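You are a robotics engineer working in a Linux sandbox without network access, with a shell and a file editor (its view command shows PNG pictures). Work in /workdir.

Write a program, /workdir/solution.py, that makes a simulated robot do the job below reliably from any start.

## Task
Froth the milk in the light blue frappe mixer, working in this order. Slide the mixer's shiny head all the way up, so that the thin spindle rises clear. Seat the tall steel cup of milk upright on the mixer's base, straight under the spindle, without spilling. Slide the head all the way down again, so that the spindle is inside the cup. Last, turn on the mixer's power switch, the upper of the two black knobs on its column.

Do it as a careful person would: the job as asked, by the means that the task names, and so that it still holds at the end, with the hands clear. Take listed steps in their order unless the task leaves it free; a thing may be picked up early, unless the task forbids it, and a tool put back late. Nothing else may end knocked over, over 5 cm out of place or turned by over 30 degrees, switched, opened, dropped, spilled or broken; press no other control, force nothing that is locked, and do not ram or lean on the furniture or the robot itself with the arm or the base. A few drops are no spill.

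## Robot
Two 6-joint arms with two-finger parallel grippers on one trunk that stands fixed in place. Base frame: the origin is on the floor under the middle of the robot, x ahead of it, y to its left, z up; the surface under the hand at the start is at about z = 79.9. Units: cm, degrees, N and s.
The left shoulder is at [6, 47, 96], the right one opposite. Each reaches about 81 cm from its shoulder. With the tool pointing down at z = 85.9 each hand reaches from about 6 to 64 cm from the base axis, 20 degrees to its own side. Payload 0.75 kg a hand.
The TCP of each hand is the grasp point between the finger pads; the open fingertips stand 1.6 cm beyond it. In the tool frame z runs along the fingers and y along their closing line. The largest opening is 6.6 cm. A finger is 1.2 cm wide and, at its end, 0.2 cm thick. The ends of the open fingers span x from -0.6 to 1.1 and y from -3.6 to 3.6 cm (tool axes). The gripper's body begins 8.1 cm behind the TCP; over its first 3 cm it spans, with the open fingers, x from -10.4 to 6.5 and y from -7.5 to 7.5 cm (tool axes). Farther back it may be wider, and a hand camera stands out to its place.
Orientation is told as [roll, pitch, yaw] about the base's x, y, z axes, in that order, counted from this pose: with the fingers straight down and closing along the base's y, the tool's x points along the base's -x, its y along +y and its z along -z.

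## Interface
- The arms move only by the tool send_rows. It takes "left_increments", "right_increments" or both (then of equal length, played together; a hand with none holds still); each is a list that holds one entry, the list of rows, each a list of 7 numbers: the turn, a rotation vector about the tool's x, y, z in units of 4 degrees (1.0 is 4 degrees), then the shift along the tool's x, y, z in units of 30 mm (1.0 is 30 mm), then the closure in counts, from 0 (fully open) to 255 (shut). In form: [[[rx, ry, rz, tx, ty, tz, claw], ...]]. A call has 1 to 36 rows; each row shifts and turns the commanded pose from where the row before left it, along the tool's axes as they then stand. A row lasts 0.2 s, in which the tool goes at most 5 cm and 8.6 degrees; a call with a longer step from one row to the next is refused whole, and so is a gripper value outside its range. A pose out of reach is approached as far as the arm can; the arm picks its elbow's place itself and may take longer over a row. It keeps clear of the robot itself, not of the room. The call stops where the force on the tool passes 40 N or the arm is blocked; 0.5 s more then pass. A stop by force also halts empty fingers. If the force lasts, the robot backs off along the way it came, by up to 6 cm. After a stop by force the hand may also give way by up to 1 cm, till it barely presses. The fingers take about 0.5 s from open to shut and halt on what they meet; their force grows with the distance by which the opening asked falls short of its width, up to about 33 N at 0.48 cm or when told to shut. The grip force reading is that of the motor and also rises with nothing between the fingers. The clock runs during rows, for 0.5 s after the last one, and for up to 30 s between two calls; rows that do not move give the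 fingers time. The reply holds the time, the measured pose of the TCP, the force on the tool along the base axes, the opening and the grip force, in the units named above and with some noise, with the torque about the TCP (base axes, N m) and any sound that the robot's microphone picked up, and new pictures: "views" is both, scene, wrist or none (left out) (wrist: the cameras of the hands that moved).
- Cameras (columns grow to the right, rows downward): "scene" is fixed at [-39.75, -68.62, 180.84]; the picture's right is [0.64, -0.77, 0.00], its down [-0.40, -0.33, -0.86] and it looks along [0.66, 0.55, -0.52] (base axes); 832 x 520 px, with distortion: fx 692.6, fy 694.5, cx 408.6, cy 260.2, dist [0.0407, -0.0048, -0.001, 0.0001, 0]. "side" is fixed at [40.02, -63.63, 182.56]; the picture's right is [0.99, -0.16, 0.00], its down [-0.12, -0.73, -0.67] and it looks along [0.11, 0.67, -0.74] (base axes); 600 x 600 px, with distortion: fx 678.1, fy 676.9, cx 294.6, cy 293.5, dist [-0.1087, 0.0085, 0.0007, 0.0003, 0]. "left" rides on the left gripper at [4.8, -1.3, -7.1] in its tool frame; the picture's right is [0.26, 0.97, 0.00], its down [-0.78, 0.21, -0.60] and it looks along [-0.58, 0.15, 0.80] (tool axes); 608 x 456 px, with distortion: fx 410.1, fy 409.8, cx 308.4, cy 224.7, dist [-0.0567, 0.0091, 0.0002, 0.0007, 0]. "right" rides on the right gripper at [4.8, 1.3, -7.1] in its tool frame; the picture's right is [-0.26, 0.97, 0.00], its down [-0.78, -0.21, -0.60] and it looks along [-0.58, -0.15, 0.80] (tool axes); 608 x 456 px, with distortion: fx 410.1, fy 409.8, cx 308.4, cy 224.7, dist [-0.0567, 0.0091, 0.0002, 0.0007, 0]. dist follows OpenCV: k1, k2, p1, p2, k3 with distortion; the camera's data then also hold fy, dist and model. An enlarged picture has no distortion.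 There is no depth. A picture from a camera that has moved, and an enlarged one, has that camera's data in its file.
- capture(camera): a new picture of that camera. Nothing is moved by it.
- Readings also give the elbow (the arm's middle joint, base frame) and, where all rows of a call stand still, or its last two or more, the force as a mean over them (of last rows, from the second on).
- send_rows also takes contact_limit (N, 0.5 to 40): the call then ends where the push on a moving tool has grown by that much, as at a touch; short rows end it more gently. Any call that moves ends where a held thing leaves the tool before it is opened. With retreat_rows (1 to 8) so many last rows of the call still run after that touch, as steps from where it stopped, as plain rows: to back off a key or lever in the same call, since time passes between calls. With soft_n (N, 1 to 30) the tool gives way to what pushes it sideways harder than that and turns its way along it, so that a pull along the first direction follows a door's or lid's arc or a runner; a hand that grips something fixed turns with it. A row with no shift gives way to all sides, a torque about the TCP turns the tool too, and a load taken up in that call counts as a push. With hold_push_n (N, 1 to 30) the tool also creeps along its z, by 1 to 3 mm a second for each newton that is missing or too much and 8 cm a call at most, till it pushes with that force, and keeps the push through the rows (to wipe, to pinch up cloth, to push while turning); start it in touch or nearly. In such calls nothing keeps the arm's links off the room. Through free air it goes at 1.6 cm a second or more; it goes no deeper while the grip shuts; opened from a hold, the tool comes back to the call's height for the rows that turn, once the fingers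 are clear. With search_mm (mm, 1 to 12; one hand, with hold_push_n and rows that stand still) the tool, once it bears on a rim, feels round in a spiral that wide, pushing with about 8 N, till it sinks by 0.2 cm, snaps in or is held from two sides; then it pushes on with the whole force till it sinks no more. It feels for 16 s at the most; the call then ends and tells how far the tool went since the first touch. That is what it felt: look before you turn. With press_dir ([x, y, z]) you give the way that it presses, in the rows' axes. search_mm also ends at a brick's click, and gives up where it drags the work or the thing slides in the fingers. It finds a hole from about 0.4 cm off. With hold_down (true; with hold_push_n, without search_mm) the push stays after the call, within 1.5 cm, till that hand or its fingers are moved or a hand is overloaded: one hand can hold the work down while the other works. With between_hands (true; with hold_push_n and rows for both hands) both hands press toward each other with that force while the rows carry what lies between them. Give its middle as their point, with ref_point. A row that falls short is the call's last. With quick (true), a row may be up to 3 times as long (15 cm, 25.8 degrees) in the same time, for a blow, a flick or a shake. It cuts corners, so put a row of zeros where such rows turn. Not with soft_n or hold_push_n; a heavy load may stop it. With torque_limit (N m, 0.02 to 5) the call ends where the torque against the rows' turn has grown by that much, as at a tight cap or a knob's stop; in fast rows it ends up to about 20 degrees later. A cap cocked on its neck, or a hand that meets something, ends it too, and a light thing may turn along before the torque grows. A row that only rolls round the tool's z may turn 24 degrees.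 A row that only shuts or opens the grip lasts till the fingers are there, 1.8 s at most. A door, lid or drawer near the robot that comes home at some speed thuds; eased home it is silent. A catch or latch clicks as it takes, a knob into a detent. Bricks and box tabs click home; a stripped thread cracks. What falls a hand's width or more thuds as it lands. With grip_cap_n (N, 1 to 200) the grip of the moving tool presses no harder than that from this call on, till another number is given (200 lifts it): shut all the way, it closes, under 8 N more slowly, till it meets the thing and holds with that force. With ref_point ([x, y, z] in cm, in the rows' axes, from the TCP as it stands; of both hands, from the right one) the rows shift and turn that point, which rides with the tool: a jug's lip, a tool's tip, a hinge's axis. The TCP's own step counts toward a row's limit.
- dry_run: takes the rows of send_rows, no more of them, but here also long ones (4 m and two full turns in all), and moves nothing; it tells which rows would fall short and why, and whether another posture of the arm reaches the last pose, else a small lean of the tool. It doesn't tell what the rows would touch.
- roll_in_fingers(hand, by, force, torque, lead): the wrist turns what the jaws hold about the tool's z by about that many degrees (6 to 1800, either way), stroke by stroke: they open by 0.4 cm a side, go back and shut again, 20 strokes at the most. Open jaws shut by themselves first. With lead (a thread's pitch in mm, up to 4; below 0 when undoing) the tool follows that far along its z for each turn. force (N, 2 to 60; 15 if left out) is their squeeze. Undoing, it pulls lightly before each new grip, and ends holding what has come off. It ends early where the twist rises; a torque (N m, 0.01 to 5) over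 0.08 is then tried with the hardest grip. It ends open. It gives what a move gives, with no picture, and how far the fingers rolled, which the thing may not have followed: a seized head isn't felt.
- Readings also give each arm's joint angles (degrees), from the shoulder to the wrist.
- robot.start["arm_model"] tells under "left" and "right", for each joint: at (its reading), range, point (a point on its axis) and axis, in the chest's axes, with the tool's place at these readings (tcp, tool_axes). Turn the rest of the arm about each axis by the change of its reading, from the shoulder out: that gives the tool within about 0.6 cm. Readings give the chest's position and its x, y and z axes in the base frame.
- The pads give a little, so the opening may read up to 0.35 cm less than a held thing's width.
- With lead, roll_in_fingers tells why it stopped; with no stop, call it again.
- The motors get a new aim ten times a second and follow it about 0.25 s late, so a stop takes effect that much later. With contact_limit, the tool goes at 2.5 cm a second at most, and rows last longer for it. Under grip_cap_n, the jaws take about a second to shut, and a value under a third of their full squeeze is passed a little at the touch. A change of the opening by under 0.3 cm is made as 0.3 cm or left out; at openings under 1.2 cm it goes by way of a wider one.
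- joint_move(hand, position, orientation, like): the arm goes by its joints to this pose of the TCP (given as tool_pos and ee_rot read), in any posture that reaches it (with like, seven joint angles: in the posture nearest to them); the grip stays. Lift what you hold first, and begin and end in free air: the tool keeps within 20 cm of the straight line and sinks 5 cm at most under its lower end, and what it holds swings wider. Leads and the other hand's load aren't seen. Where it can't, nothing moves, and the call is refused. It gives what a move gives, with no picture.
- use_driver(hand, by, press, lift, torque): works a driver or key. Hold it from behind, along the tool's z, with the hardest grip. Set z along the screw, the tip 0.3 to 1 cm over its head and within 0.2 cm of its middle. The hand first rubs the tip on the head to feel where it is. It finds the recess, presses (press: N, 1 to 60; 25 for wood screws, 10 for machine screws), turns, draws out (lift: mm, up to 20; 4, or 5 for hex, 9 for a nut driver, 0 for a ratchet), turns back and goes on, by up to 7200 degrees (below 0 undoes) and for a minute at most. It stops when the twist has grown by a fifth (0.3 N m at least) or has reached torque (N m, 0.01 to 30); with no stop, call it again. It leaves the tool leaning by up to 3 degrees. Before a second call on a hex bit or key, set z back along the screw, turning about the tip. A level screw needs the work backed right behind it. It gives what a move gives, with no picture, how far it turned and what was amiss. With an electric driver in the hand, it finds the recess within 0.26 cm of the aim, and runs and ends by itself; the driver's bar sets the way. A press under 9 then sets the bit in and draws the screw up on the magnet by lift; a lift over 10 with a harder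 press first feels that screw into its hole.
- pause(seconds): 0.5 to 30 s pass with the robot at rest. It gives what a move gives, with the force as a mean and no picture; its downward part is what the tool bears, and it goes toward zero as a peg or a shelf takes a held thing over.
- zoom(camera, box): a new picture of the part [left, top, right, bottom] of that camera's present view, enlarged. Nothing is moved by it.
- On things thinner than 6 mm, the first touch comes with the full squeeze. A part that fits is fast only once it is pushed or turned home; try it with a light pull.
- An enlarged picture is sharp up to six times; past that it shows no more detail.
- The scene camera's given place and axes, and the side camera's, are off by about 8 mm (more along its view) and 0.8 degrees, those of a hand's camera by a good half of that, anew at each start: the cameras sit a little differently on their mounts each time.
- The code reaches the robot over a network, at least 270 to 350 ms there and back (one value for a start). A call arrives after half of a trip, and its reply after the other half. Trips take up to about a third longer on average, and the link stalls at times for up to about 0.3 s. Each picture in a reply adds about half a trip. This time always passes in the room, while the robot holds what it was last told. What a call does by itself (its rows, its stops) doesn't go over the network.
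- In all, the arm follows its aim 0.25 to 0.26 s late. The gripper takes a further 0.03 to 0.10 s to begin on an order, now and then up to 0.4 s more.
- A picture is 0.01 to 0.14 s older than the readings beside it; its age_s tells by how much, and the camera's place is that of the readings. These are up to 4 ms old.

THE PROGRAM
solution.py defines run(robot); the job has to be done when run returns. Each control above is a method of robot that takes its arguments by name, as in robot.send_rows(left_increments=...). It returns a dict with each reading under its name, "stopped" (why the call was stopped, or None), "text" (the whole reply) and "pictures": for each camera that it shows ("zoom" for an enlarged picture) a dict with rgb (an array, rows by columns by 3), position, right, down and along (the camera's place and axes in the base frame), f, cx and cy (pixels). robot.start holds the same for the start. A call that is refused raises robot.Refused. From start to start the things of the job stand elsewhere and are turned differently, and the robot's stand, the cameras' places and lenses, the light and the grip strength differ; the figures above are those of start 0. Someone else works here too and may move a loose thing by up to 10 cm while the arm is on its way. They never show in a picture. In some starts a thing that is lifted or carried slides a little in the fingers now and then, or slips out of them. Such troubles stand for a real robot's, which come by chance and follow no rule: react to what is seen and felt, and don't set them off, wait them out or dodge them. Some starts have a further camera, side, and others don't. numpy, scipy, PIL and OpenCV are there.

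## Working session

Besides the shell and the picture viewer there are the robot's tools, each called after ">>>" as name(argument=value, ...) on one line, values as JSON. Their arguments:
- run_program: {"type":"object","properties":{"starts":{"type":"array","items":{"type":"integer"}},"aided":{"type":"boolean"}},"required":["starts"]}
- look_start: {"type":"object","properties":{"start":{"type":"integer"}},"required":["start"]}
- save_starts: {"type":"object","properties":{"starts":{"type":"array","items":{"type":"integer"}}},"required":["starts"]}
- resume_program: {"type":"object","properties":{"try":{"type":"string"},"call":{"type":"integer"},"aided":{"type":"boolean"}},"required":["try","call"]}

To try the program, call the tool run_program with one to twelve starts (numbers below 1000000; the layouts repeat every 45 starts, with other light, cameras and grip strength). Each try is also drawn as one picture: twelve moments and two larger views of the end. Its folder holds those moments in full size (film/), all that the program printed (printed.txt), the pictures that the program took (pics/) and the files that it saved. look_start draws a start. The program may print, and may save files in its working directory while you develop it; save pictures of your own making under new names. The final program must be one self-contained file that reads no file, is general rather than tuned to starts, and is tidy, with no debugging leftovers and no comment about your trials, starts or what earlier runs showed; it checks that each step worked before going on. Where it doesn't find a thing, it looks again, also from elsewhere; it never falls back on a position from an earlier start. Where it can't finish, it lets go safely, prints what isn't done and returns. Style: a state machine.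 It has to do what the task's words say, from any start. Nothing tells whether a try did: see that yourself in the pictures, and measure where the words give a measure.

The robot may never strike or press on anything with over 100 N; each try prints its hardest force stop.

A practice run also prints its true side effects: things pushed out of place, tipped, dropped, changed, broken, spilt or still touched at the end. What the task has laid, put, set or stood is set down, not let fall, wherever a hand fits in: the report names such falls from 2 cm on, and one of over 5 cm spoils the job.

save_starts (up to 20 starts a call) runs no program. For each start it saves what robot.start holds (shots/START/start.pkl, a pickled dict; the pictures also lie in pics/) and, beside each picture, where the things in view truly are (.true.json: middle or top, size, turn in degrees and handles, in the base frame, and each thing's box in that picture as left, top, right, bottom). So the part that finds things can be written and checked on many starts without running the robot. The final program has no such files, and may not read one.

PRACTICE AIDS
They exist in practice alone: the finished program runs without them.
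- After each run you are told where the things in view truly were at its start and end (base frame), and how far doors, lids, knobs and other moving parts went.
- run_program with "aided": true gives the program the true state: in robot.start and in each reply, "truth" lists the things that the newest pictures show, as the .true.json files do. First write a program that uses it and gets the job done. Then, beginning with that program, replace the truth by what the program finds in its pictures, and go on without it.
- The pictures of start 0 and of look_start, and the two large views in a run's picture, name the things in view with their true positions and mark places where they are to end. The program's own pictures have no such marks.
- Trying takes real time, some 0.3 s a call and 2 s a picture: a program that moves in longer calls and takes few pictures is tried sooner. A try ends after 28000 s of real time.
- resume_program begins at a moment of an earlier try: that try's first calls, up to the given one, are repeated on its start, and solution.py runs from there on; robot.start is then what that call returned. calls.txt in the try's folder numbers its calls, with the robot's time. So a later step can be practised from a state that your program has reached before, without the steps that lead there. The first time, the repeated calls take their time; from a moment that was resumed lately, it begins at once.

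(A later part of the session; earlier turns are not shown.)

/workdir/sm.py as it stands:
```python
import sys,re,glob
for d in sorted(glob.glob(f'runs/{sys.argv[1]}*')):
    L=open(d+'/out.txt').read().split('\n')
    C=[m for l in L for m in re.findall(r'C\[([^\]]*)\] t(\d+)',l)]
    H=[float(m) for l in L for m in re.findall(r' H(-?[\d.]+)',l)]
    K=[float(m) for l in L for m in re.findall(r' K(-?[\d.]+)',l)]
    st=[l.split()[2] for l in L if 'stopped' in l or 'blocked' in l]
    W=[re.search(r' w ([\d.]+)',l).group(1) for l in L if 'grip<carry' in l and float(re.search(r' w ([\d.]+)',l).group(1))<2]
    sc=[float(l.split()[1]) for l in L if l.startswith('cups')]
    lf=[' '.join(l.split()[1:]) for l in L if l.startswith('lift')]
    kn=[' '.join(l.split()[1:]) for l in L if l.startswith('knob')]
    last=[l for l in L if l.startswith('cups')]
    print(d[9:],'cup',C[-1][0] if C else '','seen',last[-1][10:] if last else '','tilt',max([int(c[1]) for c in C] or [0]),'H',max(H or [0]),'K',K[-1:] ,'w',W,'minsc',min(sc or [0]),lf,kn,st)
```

>>> run_program(starts=[0,1,2,3,4,8], aided=true)

```text
start 0: the program ran to its end; ended at 239 s after 98 calls; force stops 1, the hardest at 40 N; side effects: none; picture: runs/020_start0/film.png
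truly, at the start (base frame, cm): mixer head middle [67.2, -11.9, 106.8], slid to 12.0 (shut 0.0, open 12.0); tall mixer cup middle [44.2, 0.5, 85.6], turned 113.0 degrees; mixer cup stand top [66.3, -12.0, 82.9], turned -85.0 degrees; power switch of the frappe mixer middle [75.9, -20.7, 105.4], turned to 0.0 degrees (shut 0.0, open 90.0); juicer cover middle [50.1, 42.6, 117.3], turned to 0.0 degrees (shut 0.0, open 95.0); juicer start key middle [50.3, 39.9, 131.9], slid to -0.0 (shut 0.0, open 0.4); still water key middle [58.6, -45.7, 114.4], slid to -0.0 (shut 0.0, open 0.4); left squeezing drum middle [59.5, 50.7, 118.9], turned to -0.0 degrees (shut 0.0, open 360.0); sparkling water key middle [59.4, -55.7, 114.4], slid to -0.0 (shut 0.0, open 0.4); power switch of the orange juicer middle [50.5, 28.8, 131.9], turned to 90.0 degrees (shut 0.0, open 90.0); right squeezing drum middle [60.6, 36.7, 118.9], turned to -0.0 degrees (shut 0.0, open 360.0); white-lidded ginseng canister middle [29.1, 71.2, 88.1], turned -85.0 degrees; peel drawer middle [55.6, 53.4, 88.4], slid to 0.0 (shut 0.0, open 11.0); mixer rinse key middle [47.6, 84.3, 103.1], slid to -0.0 (shut 0.0, open 0.4)
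truly, at the end (base frame, cm): mixer head middle [67.2, -11.9, 106.8], slid to 12.0 (shut 0.0, open 12.0); tall mixer cup middle [66.8, -13.3, 88.6], turned 115.0 degrees; mixer cup stand top [66.3, -12.0, 82.9], turned -85.0 degrees; power switch of the frappe mixer middle [75.9, -20.7, 105.4], turned to 90.0 degrees (shut 0.0, open 90.0); juicer cover middle [50.1, 42.6, 117.3], turned to 0.0 degrees (shut 0.0, open 95.0); juicer start key middle [50.3, 39.9, 131.9], slid to -0.0 (shut 0.0, open 0.4); still water key middle [58.6, -45.7, 114.4], slid to -0.0 (shut 0.0, open 0.4); left squeezing drum middle [59.5, 50.7, 118.9], turned to -0.0 degrees (shut 0.0, open 360.0); sparkling water key middle [59.4, -55.7, 114.4], slid to -0.0 (shut 0.0, open 0.4); power switch of the orange juicer middle [50.5, 28.8, 131.9], turned to 90.0 degrees (shut 0.0, open 90.0); right squeezing drum middle [60.6, 36.7, 118.9], turned to -0.0 degrees (shut 0.0, open 360.0); white-lidded ginseng canister middle [29.1, 71.2, 88.1], turned -85.0 degrees; peel drawer middle [55.6, 53.4, 88.4], slid to 0.0 (shut 0.0, open 11.0); mixer rinse key middle [47.6, 84.3, 103.1], slid to -0.0 (shut 0.0, open 0.4)
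truly, parts that move: mixer head slides from 0 (shut) to 120 (open) mm: 120 at the start, -0 to 120 on the way, 120 at the end; power switch of the frappe mixer turns from 0 (shut) to 90 (open) degrees: 0 at the start, 0 to 90 on the way, 90 at the end; juicer cover turns from 0 (shut) to 95 (open) degrees: 0 at the start, 0 to 0 on the way, 0 at the end; juicer start key slides from 0 (shut) to 4 (open) mm: -0 at the start, -0 to -0 on the way, -0 at the end; still water key slides from 0 (shut) to 4 (open) mm: -0 at the start, -0 to -0 on the way, -0 at the end; left squeezing drum turns from 0 (shut) to 360 (open) degrees: -0 at the start, -0 to -0 on the way, -0 at the end; sparkling water key slides from 0 (shut) to 4 (open) mm: -0 at the start, -0 to -0 on the way, -0 at the end; power switch of the orange juicer turns from 0 (shut) to 90 (open) degrees: 90 at the start, 90 to 90 on the way, 90 at the end
Done: the cup is seated, the head is down and the power is on.
[1, 1, 1, 1, 2, 1, 2, 1, 0] stops 1

start 1: the program ran to its end; ended at 180 s after 94 calls; force stops 1, the hardest at 40 N; side effects: none; picture: runs/020_start1/film.png
truly, at the start (base frame, cm): mixer head middle [62.9, 4.1, 107.5], slid to 12.0 (shut 0.0, open 12.0); tall mixer cup middle [43.4, 26.8, 86.4], turned 53.0 degrees; mixer cup stand top [61.9, 4.1, 83.6], turned -87.0 degrees; power switch of the frappe mixer middle [71.2, -5.0, 106.1], turned to 0.0 degrees (shut 0.0, open 90.0); juicer cover middle [47.7, 59.2, 118.1], turned to 0.0 degrees (shut 0.0, open 95.0); power switch of the orange juicer middle [47.6, 45.4, 132.6], turned to 90.0 degrees (shut 0.0, open 90.0); sparkling water key middle [53.5, -39.4, 115.1], slid to -0.0 (shut 0.0, open 0.4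); juicer start key middle [47.8, 56.4, 132.6], slid to -0.0 (shut 0.0, open 0.4); right squeezing drum middle [58.0, 52.9, 119.6], turned to -0.0 degrees (shut 0.0, open 360.0); still water key middle [53.1, -29.4, 115.1], slid to -0.0 (shut 0.0, open 0.4); left squeezing drum middle [57.3, 66.9, 119.6], turned to -0.0 degrees (shut 0.0, open 360.0); power switch of the cream whipper middle [56.4, -69.8, 100.6], turned to 90.0 degrees (shut 0.0, open 90.0); soda gas valve middle [68.9, -49.7, 114.6], turned to 0.0 degrees (shut 0.0, open 180.0); peel drawer middle [53.5, 69.7, 89.1], slid to 0.0 (shut 0.0, open 11.0)
truly, at the end (base frame, cm): mixer head middle [62.9, 4.1, 119.5], slid to 0.02 (shut 0.0, open 12.0); tall mixer cup middle [60.2, 4.4, 90.6], turned 56.0 degrees; mixer cup stand top [61.9, 4.1, 83.6], turned -87.0 degrees; power switch of the frappe mixer middle [71.2, -5.0, 106.1], turned to 0.0 degrees (shut 0.0, open 90.0); juicer cover middle [47.7, 59.2, 118.1], turned to 0.0 degrees (shut 0.0, open 95.0); sparkling water key middle [53.5, -39.4, 115.1], slid to -0.0 (shut 0.0, open 0.4); power switch of the orange juicer middle [47.6, 45.4, 132.6], turned to 90.0 degrees (shut 0.0, open 90.0); juicer start key middle [47.8, 56.4, 132.6], slid to -0.0 (shut 0.0, open 0.4); still water key middle [53.1, -29.4, 115.1], slid to -0.0 (shut 0.0, open 0.4); right squeezing drum middle [58.0, 52.9, 119.6], turned to -0.0 degrees (shut 0.0, open 360.0); left squeezing drum middle [57.3, 66.9, 119.6], turned to -0.0 degrees (shut 0.0, open 360.0); power switch of the cream whipper middle [56.4, -69.8, 100.6], turned to 90.0 degrees (shut 0.0, open 90.0); soda gas valve middle [68.9, -49.7, 114.6], turned to 0.0 degrees (shut 0.0, open 180.0); peel drawer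 middle [53.5, 69.7, 89.1], slid to 0.0 (shut 0.0, open 11.0)
truly, parts that move: mixer head slides from 0 (shut) to 120 (open) mm: 120 at the start, -0 to 120 on the way, 0.2 at the end; power switch of the frappe mixer turns from 0 (shut) to 90 (open) degrees: 0 at the start, 0 to 0 on the way, 0 at the end; juicer cover turns from 0 (shut) to 95 (open) degrees: 0 at the start, 0 to 0 on the way, 0 at the end; power switch of the orange juicer turns from 0 (shut) to 90 (open) degrees: 90 at the start, 90 to 90 on the way, 90 at the end; sparkling water key slides from 0 (shut) to 4 (open) mm: -0 at the start, -0 to -0 on the way, -0 at the end; juicer start key slides from 0 (shut) to 4 (open) mm: -0 at the start, -0 to -0 on the way, -0 at the end; right squeezing drum turns from 0 (shut) to 360 (open) degrees: -0 at the start, -0 to -0 on the way, -0 at the end; still water key slides from 0 (shut) to 4 (open) mm: -0 at the start, -0 to -0 on the way, -0 at the end
Could not find the cup: the cup is not to be seen. Not done: find the cup, put the cup on the base, seat the cup under the spindle, lower the head, turn on the power, let the milk froth.
[1, 1, 2, 1, 1, 0, 0, 0, 0] stops 1

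start 2: the program ran to its end; ended at 305 s after 124 calls; force stops 0; side effects: none; picture: runs/020_start2/film.png
truly, at the start (base frame, cm): mixer head middle [68.9, -13.1, 106.0], slid to 12.0 (shut 0.0, open 12.0); tall mixer cup middle [53.5, 11.3, 84.8], turned -142.0 degrees; mixer cup stand top [67.9, -13.1, 82.1], turned -85.0 degrees; power switch of the frappe mixer middle [77.6, -21.8, 104.6], turned to 0.0 degrees (shut 0.0, open 90.0); juicer cover middle [51.3, 41.3, 116.5], turned to 0.0 degrees (shut 0.0, open 95.0); juicer start key middle [51.6, 38.6, 131.1], slid to -0.0 (shut 0.0, open 0.4); still water key middle [60.5, -47.0, 113.6], slid to -0.0 (shut 0.0, open 0.4); left squeezing drum middle [60.6, 49.4, 118.1], turned to -0.0 degrees (shut 0.0, open 360.0); sparkling water key middle [61.5, -56.9, 113.6], slid to -0.0 (shut 0.0, open 0.4); power switch of the orange juicer middle [51.9, 27.5, 131.1], turned to 90.0 degrees (shut 0.0, open 90.0); right squeezing drum middle [61.9, 35.5, 118.1], turned to -0.0 degrees (shut 0.0, open 360.0); white-lidded ginseng canister middle [30.1, 69.7, 87.3], turned -85.0 degrees; peel drawer middle [56.7, 52.1, 87.5], slid to 0.0 (shut 0.0, open 11.0); mixer rinse key middle [48.5, 83.0, 102.3], slid to -0.0 (shut 0.0, open 0.4)
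truly, at the end (base frame, cm): mixer head middle [68.9, -13.1, 106.0], slid to 12.0 (shut 0.0, open 12.0); tall mixer cup middle [69.7, -12.9, 87.8], turned -173.0 degrees; mixer cup stand top [67.9, -13.1, 82.1], turned -85.0 degrees; power switch of the frappe mixer middle [77.6, -21.8, 104.6], turned to 90.0 degrees (shut 0.0, open 90.0); juicer cover middle [51.3, 41.3, 116.5], turned to 0.0 degrees (shut 0.0, open 95.0); juicer start key middle [51.6, 38.6, 131.1], slid to -0.0 (shut 0.0, open 0.4); still water key middle [60.5, -47.0, 113.6], slid to -0.0 (shut 0.0, open 0.4); left squeezing drum middle [60.6, 49.4, 118.1], turned to -0.0 degrees (shut 0.0, open 360.0); sparkling water key middle [61.5, -56.9, 113.6], slid to -0.0 (shut 0.0, open 0.4); power switch of the orange juicer middle [51.9, 27.5, 131.1], turned to 90.0 degrees (shut 0.0, open 90.0); right squeezing drum middle [61.9, 35.5, 118.1], turned to -0.0 degrees (shut 0.0, open 360.0); white-lidded ginseng canister middle [30.1, 69.7, 87.3], turned -85.0 degrees; peel drawer middle [56.7, 52.1, 87.5], slid to 0.0 (shut 0.0, open 11.0); mixer rinse key middle [48.5, 83.0, 102.3], slid to -0.0 (shut 0.0, open 0.4)
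truly, parts that move: mixer head slides from 0 (shut) to 120 (open) mm: 120 at the start, -0 to 120 on the way, 120 at the end; power switch of the frappe mixer turns from 0 (shut) to 90 (open) degrees: 0 at the start, 0 to 90 on the way, 90 at the end; juicer cover turns from 0 (shut) to 95 (open) degrees: 0 at the start, 0 to 0 on the way, 0 at the end; juicer start key slides from 0 (shut) to 4 (open) mm: -0 at the start, -0 to -0 on the way, -0 at the end; still water key slides from 0 (shut) to 4 (open) mm: -0 at the start, -0 to -0 on the way, -0 at the end; left squeezing drum turns from 0 (shut) to 360 (open) degrees: -0 at the start, -0 to -0 on the way, -0 at the end; sparkling water key slides from 0 (shut) to 4 (open) mm: -0 at the start, -0 to -0 on the way, -0 at the end; power switch of the orange juicer turns from 0 (shut) to 90 (open) degrees: 90 at the start, 90 to 90 on the way, 90 at the end
Done: the cup is seated, the head is down and the power is on.
[1, 1, 1, 2, 2, 1, 2, 1, 0] stops 0

start 3: the program ran to its end; ended at 469 s after 208 calls; force stops 10, the hardest at 40 N; side effects: none; picture: runs/020_start3/film.png
truly, at the start (base frame, cm): mixer head middle [61.8, -4.3, 106.8], slid to 12.0 (shut 0.0, open 12.0); tall mixer cup middle [64.6, 11.9, 85.7], turned -58.0 degrees; mixer cup stand top [60.8, -4.4, 82.9], turned -88.0 degrees; power switch of the frappe mixer middle [70.0, -13.6, 105.4], turned to 0.0 degrees (shut 0.0, open 90.0); juicer cover middle [47.6, 51.0, 117.4], turned to 0.0 degrees (shut 0.0, open 95.0); sparkling water key middle [51.7, -47.7, 114.4], slid to -0.0 (shut 0.0, open 0.4); still water key middle [51.3, -37.7, 114.4], slid to -0.0 (shut 0.0, open 0.4); juicer start key middle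 [47.7, 48.3, 131.9], slid to -0.0 (shut 0.0, open 0.4); power switch of the orange juicer middle [47.3, 37.2, 131.9], turned to 90.0 degrees (shut 0.0, open 90.0); right squeezing drum middle [57.8, 44.6, 118.9], turned to -0.0 degrees (shut 0.0, open 360.0); left squeezing drum middle [57.3, 58.6, 118.9], turned to -0.0 degrees (shut 0.0, open 360.0); soda gas valve middle [66.9, -58.2, 113.9], turned to 0.0 degrees (shut 0.0, open 180.0); peel drawer middle [53.6, 61.4, 88.4], slid to 0.0 (shut 0.0, open 11.0); power switch of the cream whipper middle [54.0, -78.1, 99.9], turned to 90.0 degrees (shut 0.0, open 90.0); white-lidded ginseng canister middle [28.1, 80.7, 88.1], turned -88.0 degrees
truly, at the end (base frame, cm): mixer head middle [61.8, -4.3, 118.8], slid to 0.0 (shut 0.0, open 12.0); tall mixer cup middle [73.4, 12.4, 85.7], turned -119.0 degrees; mixer cup stand top [60.8, -4.4, 82.9], turned -88.0 degrees; power switch of the frappe mixer middle [70.0, -13.6, 105.4], turned to 0.0 degrees (shut 0.0, open 90.0); juicer cover middle [47.6, 51.0, 117.4], turned to 0.0 degrees (shut 0.0, open 95.0); sparkling water key middle [51.7, -47.7, 114.4], slid to -0.0 (shut 0.0, open 0.4); still water key middle [51.3, -37.7, 114.4], slid to -0.0 (shut 0.0, open 0.4); juicer start key middle [47.7, 48.3, 131.9], slid to -0.0 (shut 0.0, open 0.4); power switch of the orange juicer middle [47.3, 37.2, 131.9], turned to 90.0 degrees (shut 0.0, open 90.0); right squeezing drum middle [57.8, 44.6, 118.9], turned to -0.0 degrees (shut 0.0, open 360.0); left squeezing drum middle [57.3, 58.6, 118.9], turned to -0.0 degrees (shut 0.0, open 360.0); soda gas valve middle [66.9, -58.2, 113.9], turned to 0.0 degrees (shut 0.0, open 180.0); peel drawer middle [53.6, 61.4,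 88.4], slid to 0.0 (shut 0.0, open 11.0); power switch of the cream whipper middle [54.0, -78.1, 99.9], turned to 90.0 degrees (shut 0.0, open 90.0); white-lidded ginseng canister middle [28.1, 80.7, 88.1], turned -88.0 degrees
truly, parts that move: mixer head slides from 0 (shut) to 120 (open) mm: 120 at the start, -0 to 120 on the way, 0 at the end; power switch of the frappe mixer turns from 0 (shut) to 90 (open) degrees: 0 at the start, 0 to 0 on the way, 0 at the end; juicer cover turns from 0 (shut) to 95 (open) degrees: 0 at the start, 0 to 0 on the way, 0 at the end; sparkling water key slides from 0 (shut) to 4 (open) mm: -0 at the start, -0 to -0 on the way, -0 at the end; still water key slides from 0 (shut) to 4 (open) mm: -0 at the start, -0 to -0 on the way, -0 at the end; juicer start key slides from 0 (shut) to 4 (open) mm: -0 at the start, -0 to -0 on the way, -0 at the end; power switch of the orange juicer turns from 0 (shut) to 90 (open) degrees: 90 at the start, 90 to 90 on the way, 90 at the end; right squeezing drum turns from 0 (shut) to 360 (open) degrees: -0 at the start, -0 to -0 on the way, -0 at the end
Could not put the cup on the base: the cup is out of reach. Not done: put the cup on the base, seat the cup under the spindle, lower the head, turn on the power, let the milk froth.
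[1, 1, 1, 11, 0, 0, 0, 0, 0] stops 10

start 4: the program ran to its end; ended at 320 s after 139 calls; force stops 0; side effects: none; picture: runs/020_start4/film.png
truly, at the start (base frame, cm): mixer head middle [65.7, -5.0, 106.5], slid to 12.0 (shut 0.0, open 12.0); tall mixer cup middle [54.6, 23.6, 85.4], turned -164.0 degrees; mixer cup stand top [64.7, -4.9, 82.6], turned -95.0 degrees; power switch of the frappe mixer middle [72.6, -15.2, 105.1], turned to 0.0 degrees (shut 0.0, open 90.0); sparkling water key middle [50.2, -46.7, 114.1], slid to -0.0 (shut 0.0, open 0.4); still water key middle [51.2, -36.7, 114.1], slid to -0.0 (shut 0.0, open 0.4); juicer cover middle [58.4, 51.7, 117.1], turned to 0.0 degrees (shut 0.0, open 95.0); power switch of the orange juicer middle [56.4, 38.1, 131.6], turned to 90.0 degrees (shut 0.0, open 90.0); juicer start key middle [58.2, 49.0, 131.6], slid to -0.0 (shut 0.0, open 0.4); soda gas valve middle [64.0, -59.0, 113.6], turned to 0.0 degrees (shut 0.0, open 180.0); right squeezing drum middle [67.7, 44.1, 118.6], turned to -0.0 degrees (shut 0.0, open 360.0); power switch of the cream whipper middle [48.7, -77.2, 99.6], turned to 90.0 degrees (shut 0.0, open 90.0); left squeezing drum middle [69.0, 58.0, 118.6], turned to -0.0 degrees (shut 0.0, open 360.0)
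truly, at the end (base frame, cm): mixer head middle [65.7, -5.0, 106.5], slid to 12.0 (shut 0.0, open 12.0); tall mixer cup middle [66.3, -5.0, 88.4], turned 160.0 degrees; power switch of the frappe mixer middle [72.6, -15.2, 105.1], turned to 90.0 degrees (shut 0.0, open 90.0); sparkling water key middle [50.2, -46.7, 114.1], slid to -0.0 (shut 0.0, open 0.4); still water key middle [51.2, -36.7, 114.1], slid to -0.0 (shut 0.0, open 0.4); juicer cover middle [58.4, 51.7, 117.1], turned to 0.0 degrees (shut 0.0, open 95.0); power switch of the orange juicer middle [56.4, 38.1, 131.6], turned to 90.0 degrees (shut 0.0, open 90.0); juicer start key middle [58.2, 49.0, 131.6], slid to -0.0 (shut 0.0, open 0.4); soda gas valve middle [64.0, -59.0, 113.6], turned to 0.0 degrees (shut 0.0, open 180.0); right squeezing drum middle [67.7, 44.1, 118.6], turned to -0.0 degrees (shut 0.0, open 360.0); power switch of the cream whipper middle [48.7, -77.2, 99.6], turned to 90.0 degrees (shut 0.0, open 90.0); left squeezing drum middle [69.0, 58.0, 118.6], turned to -0.0 degrees (shut 0.0, open 360.0)
truly, parts that move: mixer head slides from 0 (shut) to 120 (open) mm: 120 at the start, -0 to 120 on the way, 120 at the end; power switch of the frappe mixer turns from 0 (shut) to 90 (open) degrees: 0 at the start, 0 to 90 on the way, 90 at the end; sparkling water key slides from 0 (shut) to 4 (open) mm: -0 at the start, -0 to -0 on the way, -0 at the end; still water key slides from 0 (shut) to 4 (open) mm: -0 at the start, -0 to -0 on the way, -0 at the end; juicer cover turns from 0 (shut) to 95 (open) degrees: 0 at the start, 0 to 0 on the way, 0 at the end; power switch of the orange juicer turns from 0 (shut) to 90 (open) degrees: 90 at the start, 90 to 90 on the way, 90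 at the end; juicer start key slides from 0 (shut) to 4 (open) mm: -0 at the start, -0 to -0 on the way, -0 at the end; soda gas valve turns from 0 (shut) to 180 (open) degrees: 0 at the start, 0 to 0 on the way, 0 at the end
Done: the cup is seated, the head is down and the power is on.
[1, 1, 1, 2, 2, 1, 2, 1, 0] stops 0

start 8: the program ran to its end; ended at 289 s after 115 calls; force stops 1, the hardest at 40 N; side effects: none; picture: runs/020_start8/film.png
truly, at the start (base frame, cm): mixer head middle [63.9, 1.2, 107.5], slid to 12.0 (shut 0.0, open 12.0); tall mixer cup middle [54.2, 20.2, 86.3], turned -161.0 degrees; mixer cup stand top [62.9, 1.2, 83.6], turned -91.0 degrees; power switch of the frappe mixer middle [71.6, -8.5, 106.1], turned to 0.0 degrees (shut 0.0, open 90.0); sparkling water key middle [51.4, -41.5, 115.1], slid to -0.0 (shut 0.0, open 0.4); juicer cover middle [52.8, 57.2, 118.0], turned to 0.0 degrees (shut 0.0, open 95.0); still water key middle [51.6, -31.5, 115.1], slid to -0.0 (shut 0.0, open 0.4); power switch of the orange juicer middle [51.8, 43.5, 132.6], turned to 90.0 degrees (shut 0.0, open 90.0); juicer start key middle [52.8, 54.5, 132.6], slid to -0.0 (shut 0.0, open 0.4); right squeezing drum middle [62.7, 50.3, 119.6], turned to -0.0 degrees (shut 0.0, open 360.0); power switch of the cream whipper middle [52.0, -72.0, 100.6], turned to 90.0 degrees (shut 0.0, open 90.0); cream well lid middle [60.2, -78.7, 122.1], turned to -0.0 degrees (shut 0.0, open 88.0); cream key middle [52.3, -85.0, 109.1], slid to -0.0 (shut 0.0, open 0.4); peel drawer middle [59.5, 67.3, 89.0], slid to 0.0 (shut 0.0, open 11.0)
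truly, at the end (base frame, cm): mixer head middle [63.9, 1.2, 107.5], slid to 12.0 (shut 0.0, open 12.0); tall mixer cup middle [65.0, 1.7, 89.3], turned -159.0 degrees; mixer cup stand top [62.9, 1.2, 83.6], turned -91.0 degrees; power switch of the frappe mixer middle [71.6, -8.5, 106.1], turned to 90.0 degrees (shut 0.0, open 90.0); sparkling water key middle [51.4, -41.5, 115.1], slid to -0.0 (shut 0.0, open 0.4); juicer cover middle [52.8, 57.2, 118.0], turned to 0.0 degrees (shut 0.0, open 95.0); still water key middle [51.6, -31.5, 115.1], slid to -0.0 (shut 0.0, open 0.4); power switch of the orange juicer middle [51.8, 43.5, 132.6], turned to 90.0 degrees (shut 0.0, open 90.0); juicer start key middle [52.8, 54.5, 132.6], slid to -0.0 (shut 0.0, open 0.4); right squeezing drum middle [62.7, 50.3, 119.6], turned to -0.0 degrees (shut 0.0, open 360.0); power switch of the cream whipper middle [52.0, -72.0, 100.6], turned to 90.0 degrees (shut 0.0, open 90.0); cream well lid middle [60.2, -78.7, 122.1], turned to -0.0 degrees (shut 0.0, open 88.0); cream key middle [52.3, -85.0, 109.1], slid to -0.0 (shut 0.0, open 0.4); peel drawer middle [59.5, 67.3, 89.0], slid to 0.0 (shut 0.0, open 11.0)
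truly, parts that move: mixer head slides from 0 (shut) to 120 (open) mm: 120 at the start, -0 to 120 on the way, 120 at the end; power switch of the frappe mixer turns from 0 (shut) to 90 (open) degrees: 0 at the start, 0 to 90 on the way, 90 at the end; sparkling water key slides from 0 (shut) to 4 (open) mm: -0 at the start, -0 to -0 on the way, -0 at the end; juicer cover turns from 0 (shut) to 95 (open) degrees: 0 at the start, 0 to 0 on the way, 0 at the end; still water key slides from 0 (shut) to 4 (open) mm: -0 at the start, -0 to -0 on the way, -0 at the end; power switch of the orange juicer turns from 0 (shut) to 90 (open) degrees: 90 at the start, 90 to 90 on the way, 90 at the end; juicer start key slides from 0 (shut) to 4 (open) mm: -0 at the start, -0 to -0 on the way, -0 at the end; right squeezing drum turns from 0 (shut) to 360 (open) degrees: -0 at the start, -0 to -0 on the way, -0 at the end
Done: the cup is seated, the head is down and the power is on.
[1, 1, 1, 1, 2, 1, 2, 1, 0] stops 1
```

```bash
cd /workdir && python3 sm.py 020; cat > p.sh <<'E'
#!/bin/sh
# p.sh rundirprefix 'from pattern' count
sed -n "/$2/,\$p" runs/$1/out.txt | sed -E 's/ \((right|left) hand\): the force on the tool passed its limit at/ F/; s/\(the readings.*//; s/stopped in/STOP/; s/ H1?[0-9.]+ K0.0//' | grep -v "<look_at\|^look" | head -$3 | cut -c1-${4:-200}
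E
chmod +x p.sh; ./p.sh 020_start1 "== FIND_CUP" 45
```

```text
start0 cup -0.2 0.2 -0.1 seen [-0.23 0.15 0. ] tilt 6 H 12.0 K [90.0] w ['0.5'] minsc 0.67 ['0.52 12.00', '0.53 -0.05'] ['171 0', '149 88'] ['line<switch_on']
start1 cup -0.7 1.7 1.2 seen [17.91 -5.12 0. ] tilt 26 H 12.0 K [0.0] w ['0.73'] minsc 0.21 ['0.62 12.05'] [] ['settle<bring_cup']
start2 cup 0.2 -0. -0.  seen [0.09 -0.06 0. ] tilt 12 H 12.0 K [90.0] w ['0.59', '0.44'] minsc 0.66 ['0.59 12.05', '0.54 0.00'] ['158 2', '153 88'] []
start3 cup 12.3 15. -3.  seen [12.12 15.05 -3. ] tilt 7 H 12.0 K [0.0] w ['0.48', '0.54', '0.44', '0.41', '0.51', '0.51', '0.48', '0.48', '0.48', '0.44'] minsc 0.48 ['0.61 12.00'] [] ['line<bring_cup', 'line<bring_cup', 'line<bring_cup', 'line<bring_cup', 'line<bring_cup', 'line<bring_cup', 'line<bring_cup', 'settle<bring_cup', 'line<bring_cup', 'line<bring_cup']
start4 cup 0. 0.5 0.1 seen [-0.02 0.36 0. ] tilt 13 H 12.0 K [90.0] w ['0.5', '0.54'] minsc 0.62 ['0.61 12.05', '0.56 0.00'] ['180 0', '150 88'] []
start8 cup 0.6 -0.1 -0.  seen [0.33 -0.07 0. ] tilt 17 H 12.0 K [90.0] w ['0.69'] minsc 0.65 ['0.57 12.10', '0.59 0.05'] ['163 0', '152 90'] ['line<switch_on']
== FIND_CUP -> CARRY_CUP
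65.3 r travel<withdraw [-34.4 -49.6 32.6] e [-0. 0.2 0.4] F [13 2 8] w 6.61 q [0 -20 91 1 109 0] C[-16.2 24.9 -2.9] t0 h-130
cups 0.73 [-16.34 24.95 -3. ]
handle 231 5.9
87.4 l travel<carry_cup [-23.7 28.6 12.9] e [0.1 0. 0.3] F [11 -7 2] w 6.61 q [-41 -15 133 38 38 -67] C[-16.2 24.9 -2.9] t0 h-130
89.0 l grip<carry_cup [-23.7 28.5 13. ] e [0.1 -0.1 0.3] F [10 -7 1] w 2.8 q [-41 -15 133 39 38 -67] C[-16.2 24.9 -2.9] t0 h-130
91.4 l line<carry_cup [-16.5 28.2 11.4] e [0.1 -0.1 0.3] F [-10 6 1] w 2.8 q [-32 -3 124 37 30 -59] C[-16.2 24.9 -2.9] t0 h-130
93.0 l settle<carry_cup [-16.7 28.4 11. ] e [-0.1 0.1 -0.1] F [-2 0 2] w 2.8 q [-32 -3 125 37 30 -59] C[-16.2 24.9 -2.9] t0 h-130
95.5 l line<carry_cup [-15.9 28.5 8.1] e [-0.1 0.2 -0. ] F [2 -2 7] w 2.8 q [-31 1 126 44 25 -67] C[-16.2 24.9 -2.9] t0 h-130
97.1 l grip<carry_cup [-15.9 28.5 8.1] e [-0.1 0.2 -0. ] F [-2 0 4] w 0.73 q [-31 1 126 44 25 -66] C[-16. 25. -2.8] t2 h-128
98.9 l line<bring_cup [-15.8 28.7 9.3] e [0. 0.4 -0.1] F [1 0 -13] w 0.49 q [-31 0 125 40 27 -62] C[-14.7 24.7 -1.4] t12 h-118
100.5 l settle<bring_cup [-15.8 28.2 9.7] e [0. -0.1 0.3] F [7 -4 -6] w 0.49 q [-32 0 124 40 28 -62] C[-14.6 24.1 -0.9] t12 h-118
105.0 l line<bring_cup [-13.2 9. 9.6] e [-0.2 -0.1 0.2] F [-11 13 -3] w 0.49 q [-46 22 93 30 34 -49] C[-13.4 4.9 -1. ] t12 h-135
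107.0 l line<bring_cup [-13.2 8.9 12.6] e [-0.2 -0.2 -0.3] F [-1 1 -12] w 0.49 q [-46 20 90 27 39 -45] C[-13.5 4.8 1.9] t12 h-135
108.6 l settle<bring_cup [-13. 9. 12.9] e [-0. -0.1 0. ] F [0 -1 -14] w 0.49 q [-46 20 90 28 40 -45] C[-13.3 4.9 2.2] t12 h-135
112.0 l line<bring_cup [-1.9 6.7 12.7] e [0.2 0.6 0.2] F [-29 24 -8] w 0.49 q [-39 40 55 19 51 -32] C[-2.1 2.8 1.8] t12 h-134
113.7 l settle<bring_cup [-1.9 6.4 12.1] e [0.1 0.2 -0.4] F [2 2 3] w 0.38 q [-40 41 55 19 50 -32] C[-1.2 2.1 1.4] t23 h-129
115.3 l settle<bring_cup [-2.1 6.4 12.1] e [0. 0. 0.] F [-6 4 -2] w 0.38 q [-40 41 55 19 51 -32] C[-1.3 2.1 1.4] t22 h-129 STOP row 4 F 40 N 
117.4 l line<bring_cup [-1.8 6.5 11.5] e [0.4 0.1 0.5] F [16 -14 8] w 0.35 q [-39 40 57 20 48 -33] C[-1. 1.9 1.2] t24 h-128
119.0 l line<bring_cup [-1.7 6.6 11.3] e [0.4 0.2 0.8] F [0 0 2] w 0.35 q [-39 40 58 20 47 -34] C[-0.9 1.8 1.2] t25 h-127
120.6 l line<bring_cup [-1.7 6.6 11.3] e [0.4 0.2 1. ] F [10 -7 8] w 0.35 q [-39 40 58 20 47 -34] C[-0.9 1.8 1.2] t25 h-127
122.2 l relax<bring_cup [-1.6 6.5 11.3] e [0.1 -0.1 -0. ] F [22 -19 1] w 0.35 q [-39 40 59 20 46 -34] C[-0.7 1.7 1.2] t26 h-127
123.8 l grip<carry_cup [-1.6 6.5 11.4] e [0.1 -0.1 0.1] F [22 -20 1] w 2.76 q [-39 40 58 21 46 -34] C[-0.7 1.7 1.2] t26 h-127
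127.4 l line<carry_cup [-9.1 9. 16.8] e [0.1 0.1 0.9] F [16 -15 2] w 2.76 q [-43 21 80 25 43 -42] C[-0.7 1.7 1.2] t26 h-127
== CARRY_CUP -> SEAT_CUP
cups 0.47 [-0.14 2.08 0. ]
cups 0.40 [-0.24 2.54 0. ]
cups 0.30 [-0.15 0.89 0. ]
cups 0.47 [-0.21 2.02 0. ]
== SEAT_CUP -> FIND_CUP
cups 0.37 [14.02 -6.33 0. ] 0.36 [18.75 25.76 -3. ] 0.36 [-10.15 36.24 -3. ]
cups 0.21 [17.13 -3.19 0. ]
cups 0.41 [18.13 24.98 -3. ]
cups 0.34 [-10.14 36.12 -3. ]
cups 0.46 [-21.87 -4.14 -3. ] 0.43 [16.79 -30.23 -3. ] 0.42 [-30.41 8.04 -3. ]
cups 0.39 [-22.11 -3.93 -3. ]
cups 0.34 [15.28 -30.24 -3. ]
cups 0.40 [-30.48 8.08 -3. ]
cups 0.35 [-2.79 3.78 0. ]
cups 0.31 [-14.62 3.76 -3. ]
cups 0.33 [-0.28 1.34 0. ]
cups 0.30 [-8.91 42.63 -3. ]
cups 0.31 [-15.56 1.8 -3. ]
172.0 l travel<withdraw [-30. 44.9 32.2] e [-0.1 0.3 -0.2] F [10 -1 8] w 6.61 q [2 -20 92 -2 108 3] C[-0.7 1.7 1.2] t26 h-127
cups 0.32 [17.91 -5.12 0. ]
```

View /workdir/runs/020_start1/film.png

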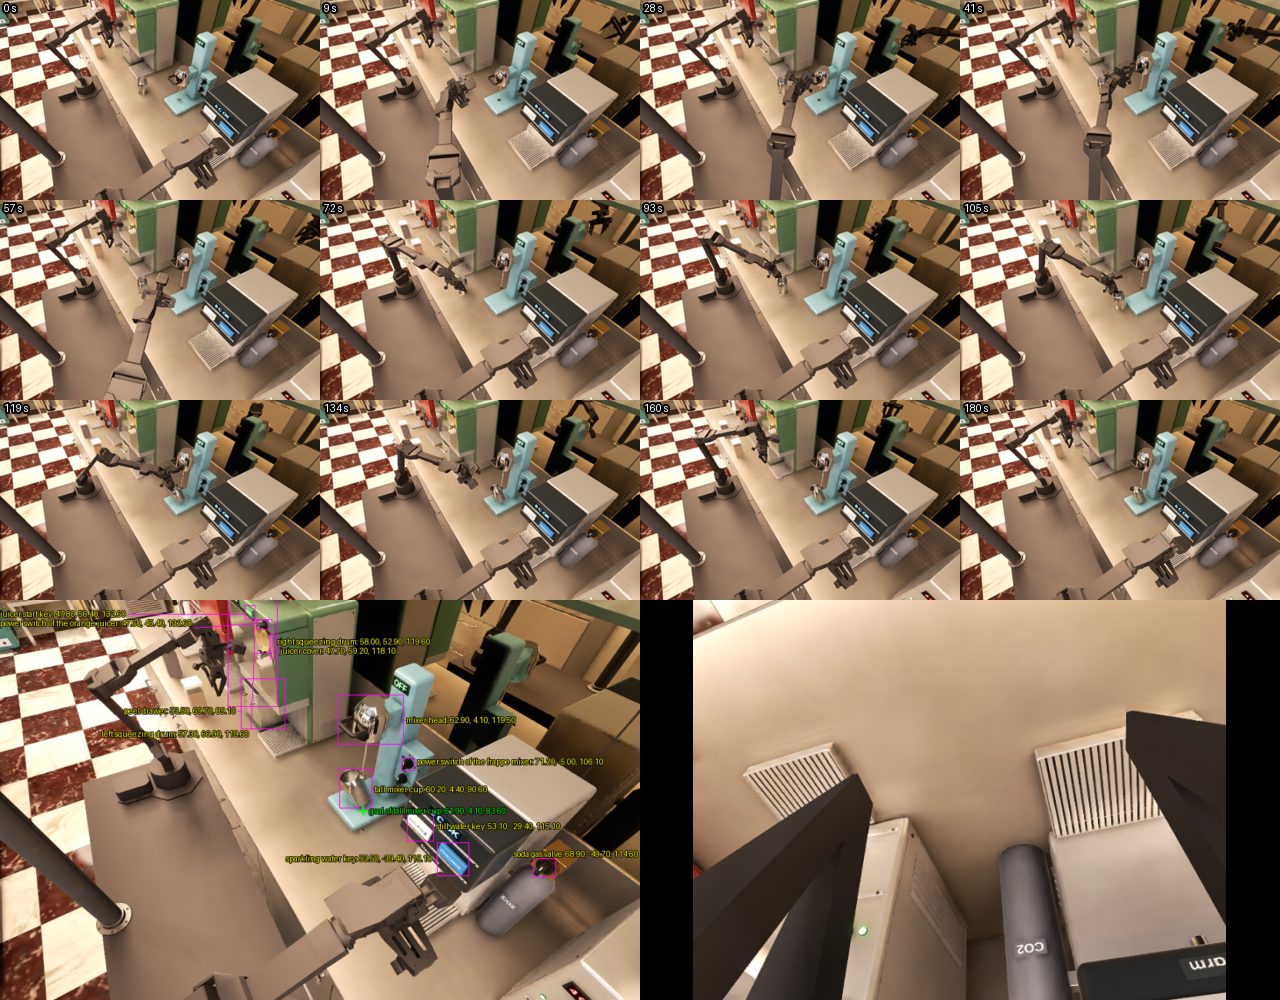

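```bash
cd /workdir && for r in 019_start6 020_start2 020_start4 020_start8; do echo "-- $r"; grep -A14 "grip<carry_cup.* w 0\." runs/$r/out.txt | grep "bring_cup\|grip<carry" | sed -E 's/ e \[[^]]*\] F \[[^]]*\]//; s/ q \[[^]]*\]//; s/ H1.*//; s/<bring_cup//; s/<carry_cup//' | cut -d' ' -f2-; done; ./p.sh 020_start3 "== FIND_CUP" 36 | sed -E 's/ e \[[^]]*\]//'
```

```text
-- 019_start6
l grip [-15.5 15.4 8.7] w 0.53 C[-12.2 16.3 -2.8] t2 h72
l line [-15.8 15.5 9.8] w 0.48 C[-12.3 16.4 -1.5] t5 h71
l line [-17.7 13.7 9.8] w 0.48 C[-14. 14.4 -1.4] t5 h68
l line [-17.8 5.1 10. ] w 0.48 C[-14.1 5.5 -1.2] t5 h62
l line [-17.9 5.1 12.9] w 0.48 C[-14.3 5.5 1.6] t5 h62
l settle [-17.8 4.9 13.4] w 0.48 C[-14.1 5.3 2.2] t5 h62
l line [-6.8 1.5 13.3] w 0.46 C[-3.4 2.5 2.1] t5 h70
l settle [-6.6 1.4 12.7] w 0.39 C[-2.5 0.9 1.1] t19 h67
l settle [-5.8 2.2 12.8] w 0.37 C[-1.9 1.6 1. ] t17 h64
l settle [-6.1 1.8 12.9] w 0.39 C[-2.3 1.1 1. ] t17 h64
l line [-6.2 1.4 12.4] w 0.37 C[-2.2 0.7 0.7] t17 h63
l line [-6.1 1.2 12.3] w 0.35 C[-2. 0.6 0.7] t18 h64
l relax [-6.1 1.2 12.3] w 0.35 C[-2. 0.6 0.7] t18 h64
l grip [-6.1 1.2 12.4] w 2.76 C[-1.6 -0.3 0.5] t10 h64
-- 020_start2
l grip [-15.4 22.2 8.2] w 0.59 C[-13. 24.6 -2.6] t4 h27
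l line [-15.5 22.5 8.6] w 0.51 C[-12.5 24.3 -2.1] t9 h22
l settle [-15.4 22.3 9.3] w 0.49 C[-12.4 24.3 -1.4] t9 h21
l line [-27.4 14.6 9.6] w 0.49 C[-23.8 15.6 -1.1] t10 h8
l line [-27.4 14.4 8.8] w 0.49 C[-23.7 15.3 -1.9] t11 h8
l line [-27.4 14.2 8.6] w 0.49 C[-23.6 15.1 -2.1] t11 h8
l line [-27.4 14.1 8.6] w 0.49 C[-23.7 15. -2. ] t12 h8
l relax [-27.3 14.1 8.6] w 0.49 C[-23.7 15. -2. ] t12 h8
l grip [-27.3 14.1 8.6] w 2.81 C[-23.2 14.7 -2.5] t6 h6
r grip [-26.4 16.8 8.5] w 0.44 C[-23.3 15.1 -2.6] t4 h10
r line [-26.5 16.8 9.4] w 0.41 C[-23.1 14.9 -1.6] t6 h11
r line [-16.8 3.7 9.6] w 0.41 C[-13.9 1.4 -1.3] t6 h-2
r line [-16.7 3.6 12.9] w 0.41 C[-13.9 1.2 1.9] t6 h-2
r line [-6.7 0.9 12.9] w 0.4 C[-3.8 -1.4 2. ] t6 h-1
r line [-6.5 0.8 11.6] w 0.37 C[-3.4 -1.2 0.7] t7 h-1
r relax [-6.4 0.7 11.6] w 0.37 C[-3.3 -1.2 0.7] t7 h-1
r grip [-6.4 0.7 11.6] w 2.78 C[-2.9 -1.2 -0. ] t0 h1
-- 020_start4
l grip [-15.5 23.8 8.3] w 0.5 C[-14.1 27. -2.9] t1 h20
l line [-15.6 24. 9. ] w 0.43 C[-13.4 27.1 -1.9] t7 h15
l settle [-15.4 23.9 9.4] w 0.43 C[-13.2 27. -1.4] t8 h14
l line [-27. -0.6 10. ] w 0.25 C[-24.5 1.7 -2.9] t0 h-3
l settle [-27. -1. 10.] w 0.25 C[-24.5 1.5 -2.9] t1 h-3
l settle [-27.1 -0.7 10. ] w 0.25 C[-24.5 1.6 -2.9] t0 h-3
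l settle [-27.1 -0.7 10. ] w 0.25 C[-24.5 1.6 -2.9] t0 h-3
l settle [-27.1 -0.7 10. ] w 0.25 C[-24.6 1.6 -2.9] t0 h-3
l settle [-27.2 -0.6 10. ] w 0.25 C[-24.6 1.6 -2.9] t0 h-4
l line [-27.1 -0.7 9.9] w 0.25 C[-24.6 1.6 -2.9] t1 h-4
l relax [-27.1 -0.7 9.9] w 0.25 C[-24.6 1.6 -2.9] t1 h-4
l grip [-27.1 -0.6 9.9] w 2.74 C[-24.6 1.5 -2.9] t0 h-2
r grip [-27.9 2. 8.7] w 0.54 C[-24.6 1.8 -2.9] t1 h-1
r line [-28.3 2. 9.5] w 0.43 C[-24.2 1.9 -1.2] t10 h3
r settle [-28.1 2.1 9.9] w 0.43 C[-24. 2.1 -0.8] t10 h3
r line [-17.9 1. 10.5] w 0.43 C[-13.9 0.4 -0.2] t10 h-5
r settle [-17.4 0.8 10.1] w 0.43 C[-13.3 0. -0.6] t11 h-7
r settle [-17.9 1. 9.8] w 0.43 C[-13.8 0.4 -0.8] t11 h-7
r line [-18. 1.1 12.5] w 0.43 C[-14. 0.4 1.9] t11 h-6
r settle [-17.7 1. 13.5] w 0.43 C[-13.7 0.4 2.8] t10 h-6
r line [-6.9 -1.2 13.6] w 0.43 C[-3.2 -2.7 2.9] t10 h-17
r settle [-6.5 -1.3 12.6] w 0.43 C[-2.7 -2.8 2.1] t12 h-18
r line [-5.9 -1.6 12. ] w 0.4 C[-1.9 -2.6 1.2] t13 h-17
r line [-5.8 -1.6 11.8] w 0.4 C[-1.8 -2.6 1.2] t13 h-17
r line [-5.8 -1.5 11.8] w 0.4 C[-1.8 -2.5 1.2] t13 h-18
r relax [-5.8 -1.5 11.8] w 0.4 C[-1.8 -2.6 1.2] t13 h-18
r grip [-5.7 -1.5 11.8] w 2.81 C[-1.3 -2.8 0.7] t7 h-18
-- 020_start8
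l grip [-11. 22. 8.4] w 0.69 C[-11. 18.4 -2.8] t4 h15
l line [-10.9 22.1 9.9] w 0.67 C[-10.7 18.5 -1.2] t5 h16
l line [-14. 18.4 9.9] w 0.66 C[-14.2 14.7 -1.2] t5 h11
l line [-13.5 9.3 10. ] w 0.66 C[-14.1 5.8 -1.1] t5 h3
l line [-13.5 9.1 13.1] w 0.66 C[-14.2 5.6 1.9] t5 h3
l line [-2.8 6.2 12.5] w 0.48 C[-1.9 2.1 1.7] t17 h14
l settle [-2.5 6.2 12.6] w 0.49 C[-1.5 2.2 1.7] t16 h14
l settle [-2.6 6.2 12.7] w 0.5 C[-1.6 2.3 1.7] t15 h14
l line [-2.5 5.8 12. ] w 0.48 C[-1.4 1.7 1.2] t17 h15
l line [-2.3 5.9 11.9] w 0.48 C[-1.3 1.6 1.2] t17 h14
l relax [-2.2 5.9 12. ] w 0.48 C[-1.2 1.7 1.2] t17 h14
l grip [-2.2 5.9 12. ] w 2.79 C[-0.5 1.6 0.8] t11 h17
== FIND_CUP -> CARRY_CUP
68.8 r travel<withdraw [-32.2 -41.3 33.5] F [0 1 -9] w 6.6 q [0 -20 90 0 109 0] C[5.1 14.7 -3. ] t0 h120
cups 0.79 [4.9 14.86 -3. ]
handle 120 8.0
93.3 l travel<carry_cup [-2.5 18.3 13.3] F [21 -12 1] w 6.6 q [-29 30 75 -18 38 21] C[5.1 14.7 -3. ] t0 h120
94.9 l grip<carry_cup [-2.5 18.4 13.2] F [11 -7 -3] w 2.79 q [-29 30 75 -18 38 21] C[5.1 14.7 -3. ] t0 h120
97.7 l line<carry_cup [2.2 13.2 11.5] F [-27 17 -4] w 2.79 q [-31 47 48 -13 47 14] C[5.1 14.7 -3. ] t0 h120
99.4 l settle<carry_cup [2.1 13. 11.3] F [-24 15 -2] w 2.79 q [-32 47 48 -12 47 13] C[5.1 14.7 -3. ] t0 h120
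101.8 l line<carry_cup [2.8 12.5 8.6] F [-20 14 1] w 2.79 q [-32 50 47 -13 44 14] C[5.1 14.7 -3. ] t0 h120
103.5 l grip<carry_cup [2.7 12.3 8.6] F [-28 17 0] w 0.48 q [-32 50 47 -13 44 14] C[5.4 14.6 -2.8] t3 h116
105.5 l line<bring_cup [2.6 12.3 9.5] F [9 -4 -9] w 0.48 q [-32 50 45 -12 47 12] C[5.4 14.7 -1.9] t3 h116
106.9 l line<bring_cup [2.2 12.4 9.6] F [-28 18 -5] w 0.48 q [-32 49 47 -13 45 13] C[5. 14.7 -1.8] t4 h116 STOP row 3 F 40 N 
109.0 l line<bring_cup [2.7 12.4 9.4] F [4 -2 4] w 0.48 q [-32 50 47 -13 44 13] C[5.5 14.7 -2. ] t4 h116
110.8 l line<bring_cup [2.8 12.3 8.6] F [15 -10 8] w 0.48 q [-32 50 48 -13 43 13] C[5.5 14.6 -2.7] t4 h116
112.5 l relax<bring_cup [3. 12.4 9. ] F [-17 10 -8] w 0.48 q [-32 50 47 -13 43 13] C[5.9 14.7 -2.4] t4 h117
114.1 l grip<carry_cup [3.1 12.4 9.1] F [8 -6 -2] w 2.75 q [-32 50 47 -13 43 13] C[6. 14.8 -3. ] t0 h116
118.1 l line<carry_cup [-2.1 18.2 14.7] F [22 -12 0] w 2.75 q [-29 29 75 -19 35 20] C[6. 14.8 -3. ] t0 h116
== CARRY_CUP -> CARRY_CUP
cups 0.80 [5.78 14.94 -3. ]
handle 117 7.6
128.4 l travel<carry_cup [-1.5 18.5 14. ] F [23 -13 1] w 6.56 q [-29 31 72 -18 38 21] C[6. 14.8 -3. ] t0 h116
130.0 l grip<carry_cup [-1.5 18.5 14. ] F [21 -10 0] w 2.75 q [-29 31 72 -18 38 20] C[6. 14.8 -3. ] t0 h116
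132.9 l line<carry_cup [3.4 13.2 12.3] F [-29 17 -6] w 2.75 q [-31 50 41 -12 50 12] C[6. 14.8 -3. ] t0 h116
134.5 l settle<carry_cup [3. 12.9 11.5] F [-8 5 1] w 2.75 q [-31 50 42 -12 50 12] C[6. 14.8 -3. ] t0 h116
137.0 l line<carry_cup [3.6 12.4 8.7] F [-13 8 2] w 2.75 q [-31 53 42 -12 47 13] C[6. 14.8 -3. ] t0 h116
138.6 l grip<carry_cup [3.5 12.3 8.7] F [-30 17 -1] w 0.54 q [-31 53 41 -12 47 13] C[6.4 14.5 -2.7] t4 h110
140.4 l line<bring_cup [3.4 12.3 9.4] F [-1 0 -13] w 0.51 q [-31 53 40 -12 49 12] C[6.3 14.6 -2. ] t5 h110
142.1 l settle<bring_cup [3.5 12.5 9.8] F [13 -8 -8] w 0.51 q [-31 53 40 -12 49 12] C[6.5 14.7 -1.5] t5 h110
143.4 l line<bring_cup [3.4 12.5 10.3] F [-31 18 -6] w 0.51 q [-31 52 41 -12 49 13] C[6.5 14.7 -1.1] t5 h110 STOP row 3 F 40 N 
145.7 l line<bring_cup [3.6 12.4 9. ] F [5 -3 5] w 0.51 q [-31 53 42 -12 47 13] C[6.7 14.7 -2.2] t5 h110
147.3 l line<bring_cup [3.6 12.4 8.7] F [19 -11 10] w 0.51 q [-31 53 43 -13 46 13] C[6.7 14.6 -2.7] t5 h110
148.9 l relax<bring_cup [3.8 12.4 9.2] F [19 -11 1] w 0.51 q [-31 53 42 -13 46 13] C[6.9 14.6 -2.2] t5 h111
150.5 l grip<carry_cup [3.8 12.3 9.2] F [22 -11 1] w 2.82 q [-31 52 42 -12 46 13] C[7.5 14.6 -3. ] t0 h106
154.8 l line<carry_cup [-1.7 18.2 14.7] F [23 -12 0] w 2.82 q [-29 30 73 -18 37 20] C[7.5 14.6 -3. ] t0 h106
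== CARRY_CUP -> CARRY_CUP
cups 0.74 [7.27 14.76 -3. ]
```

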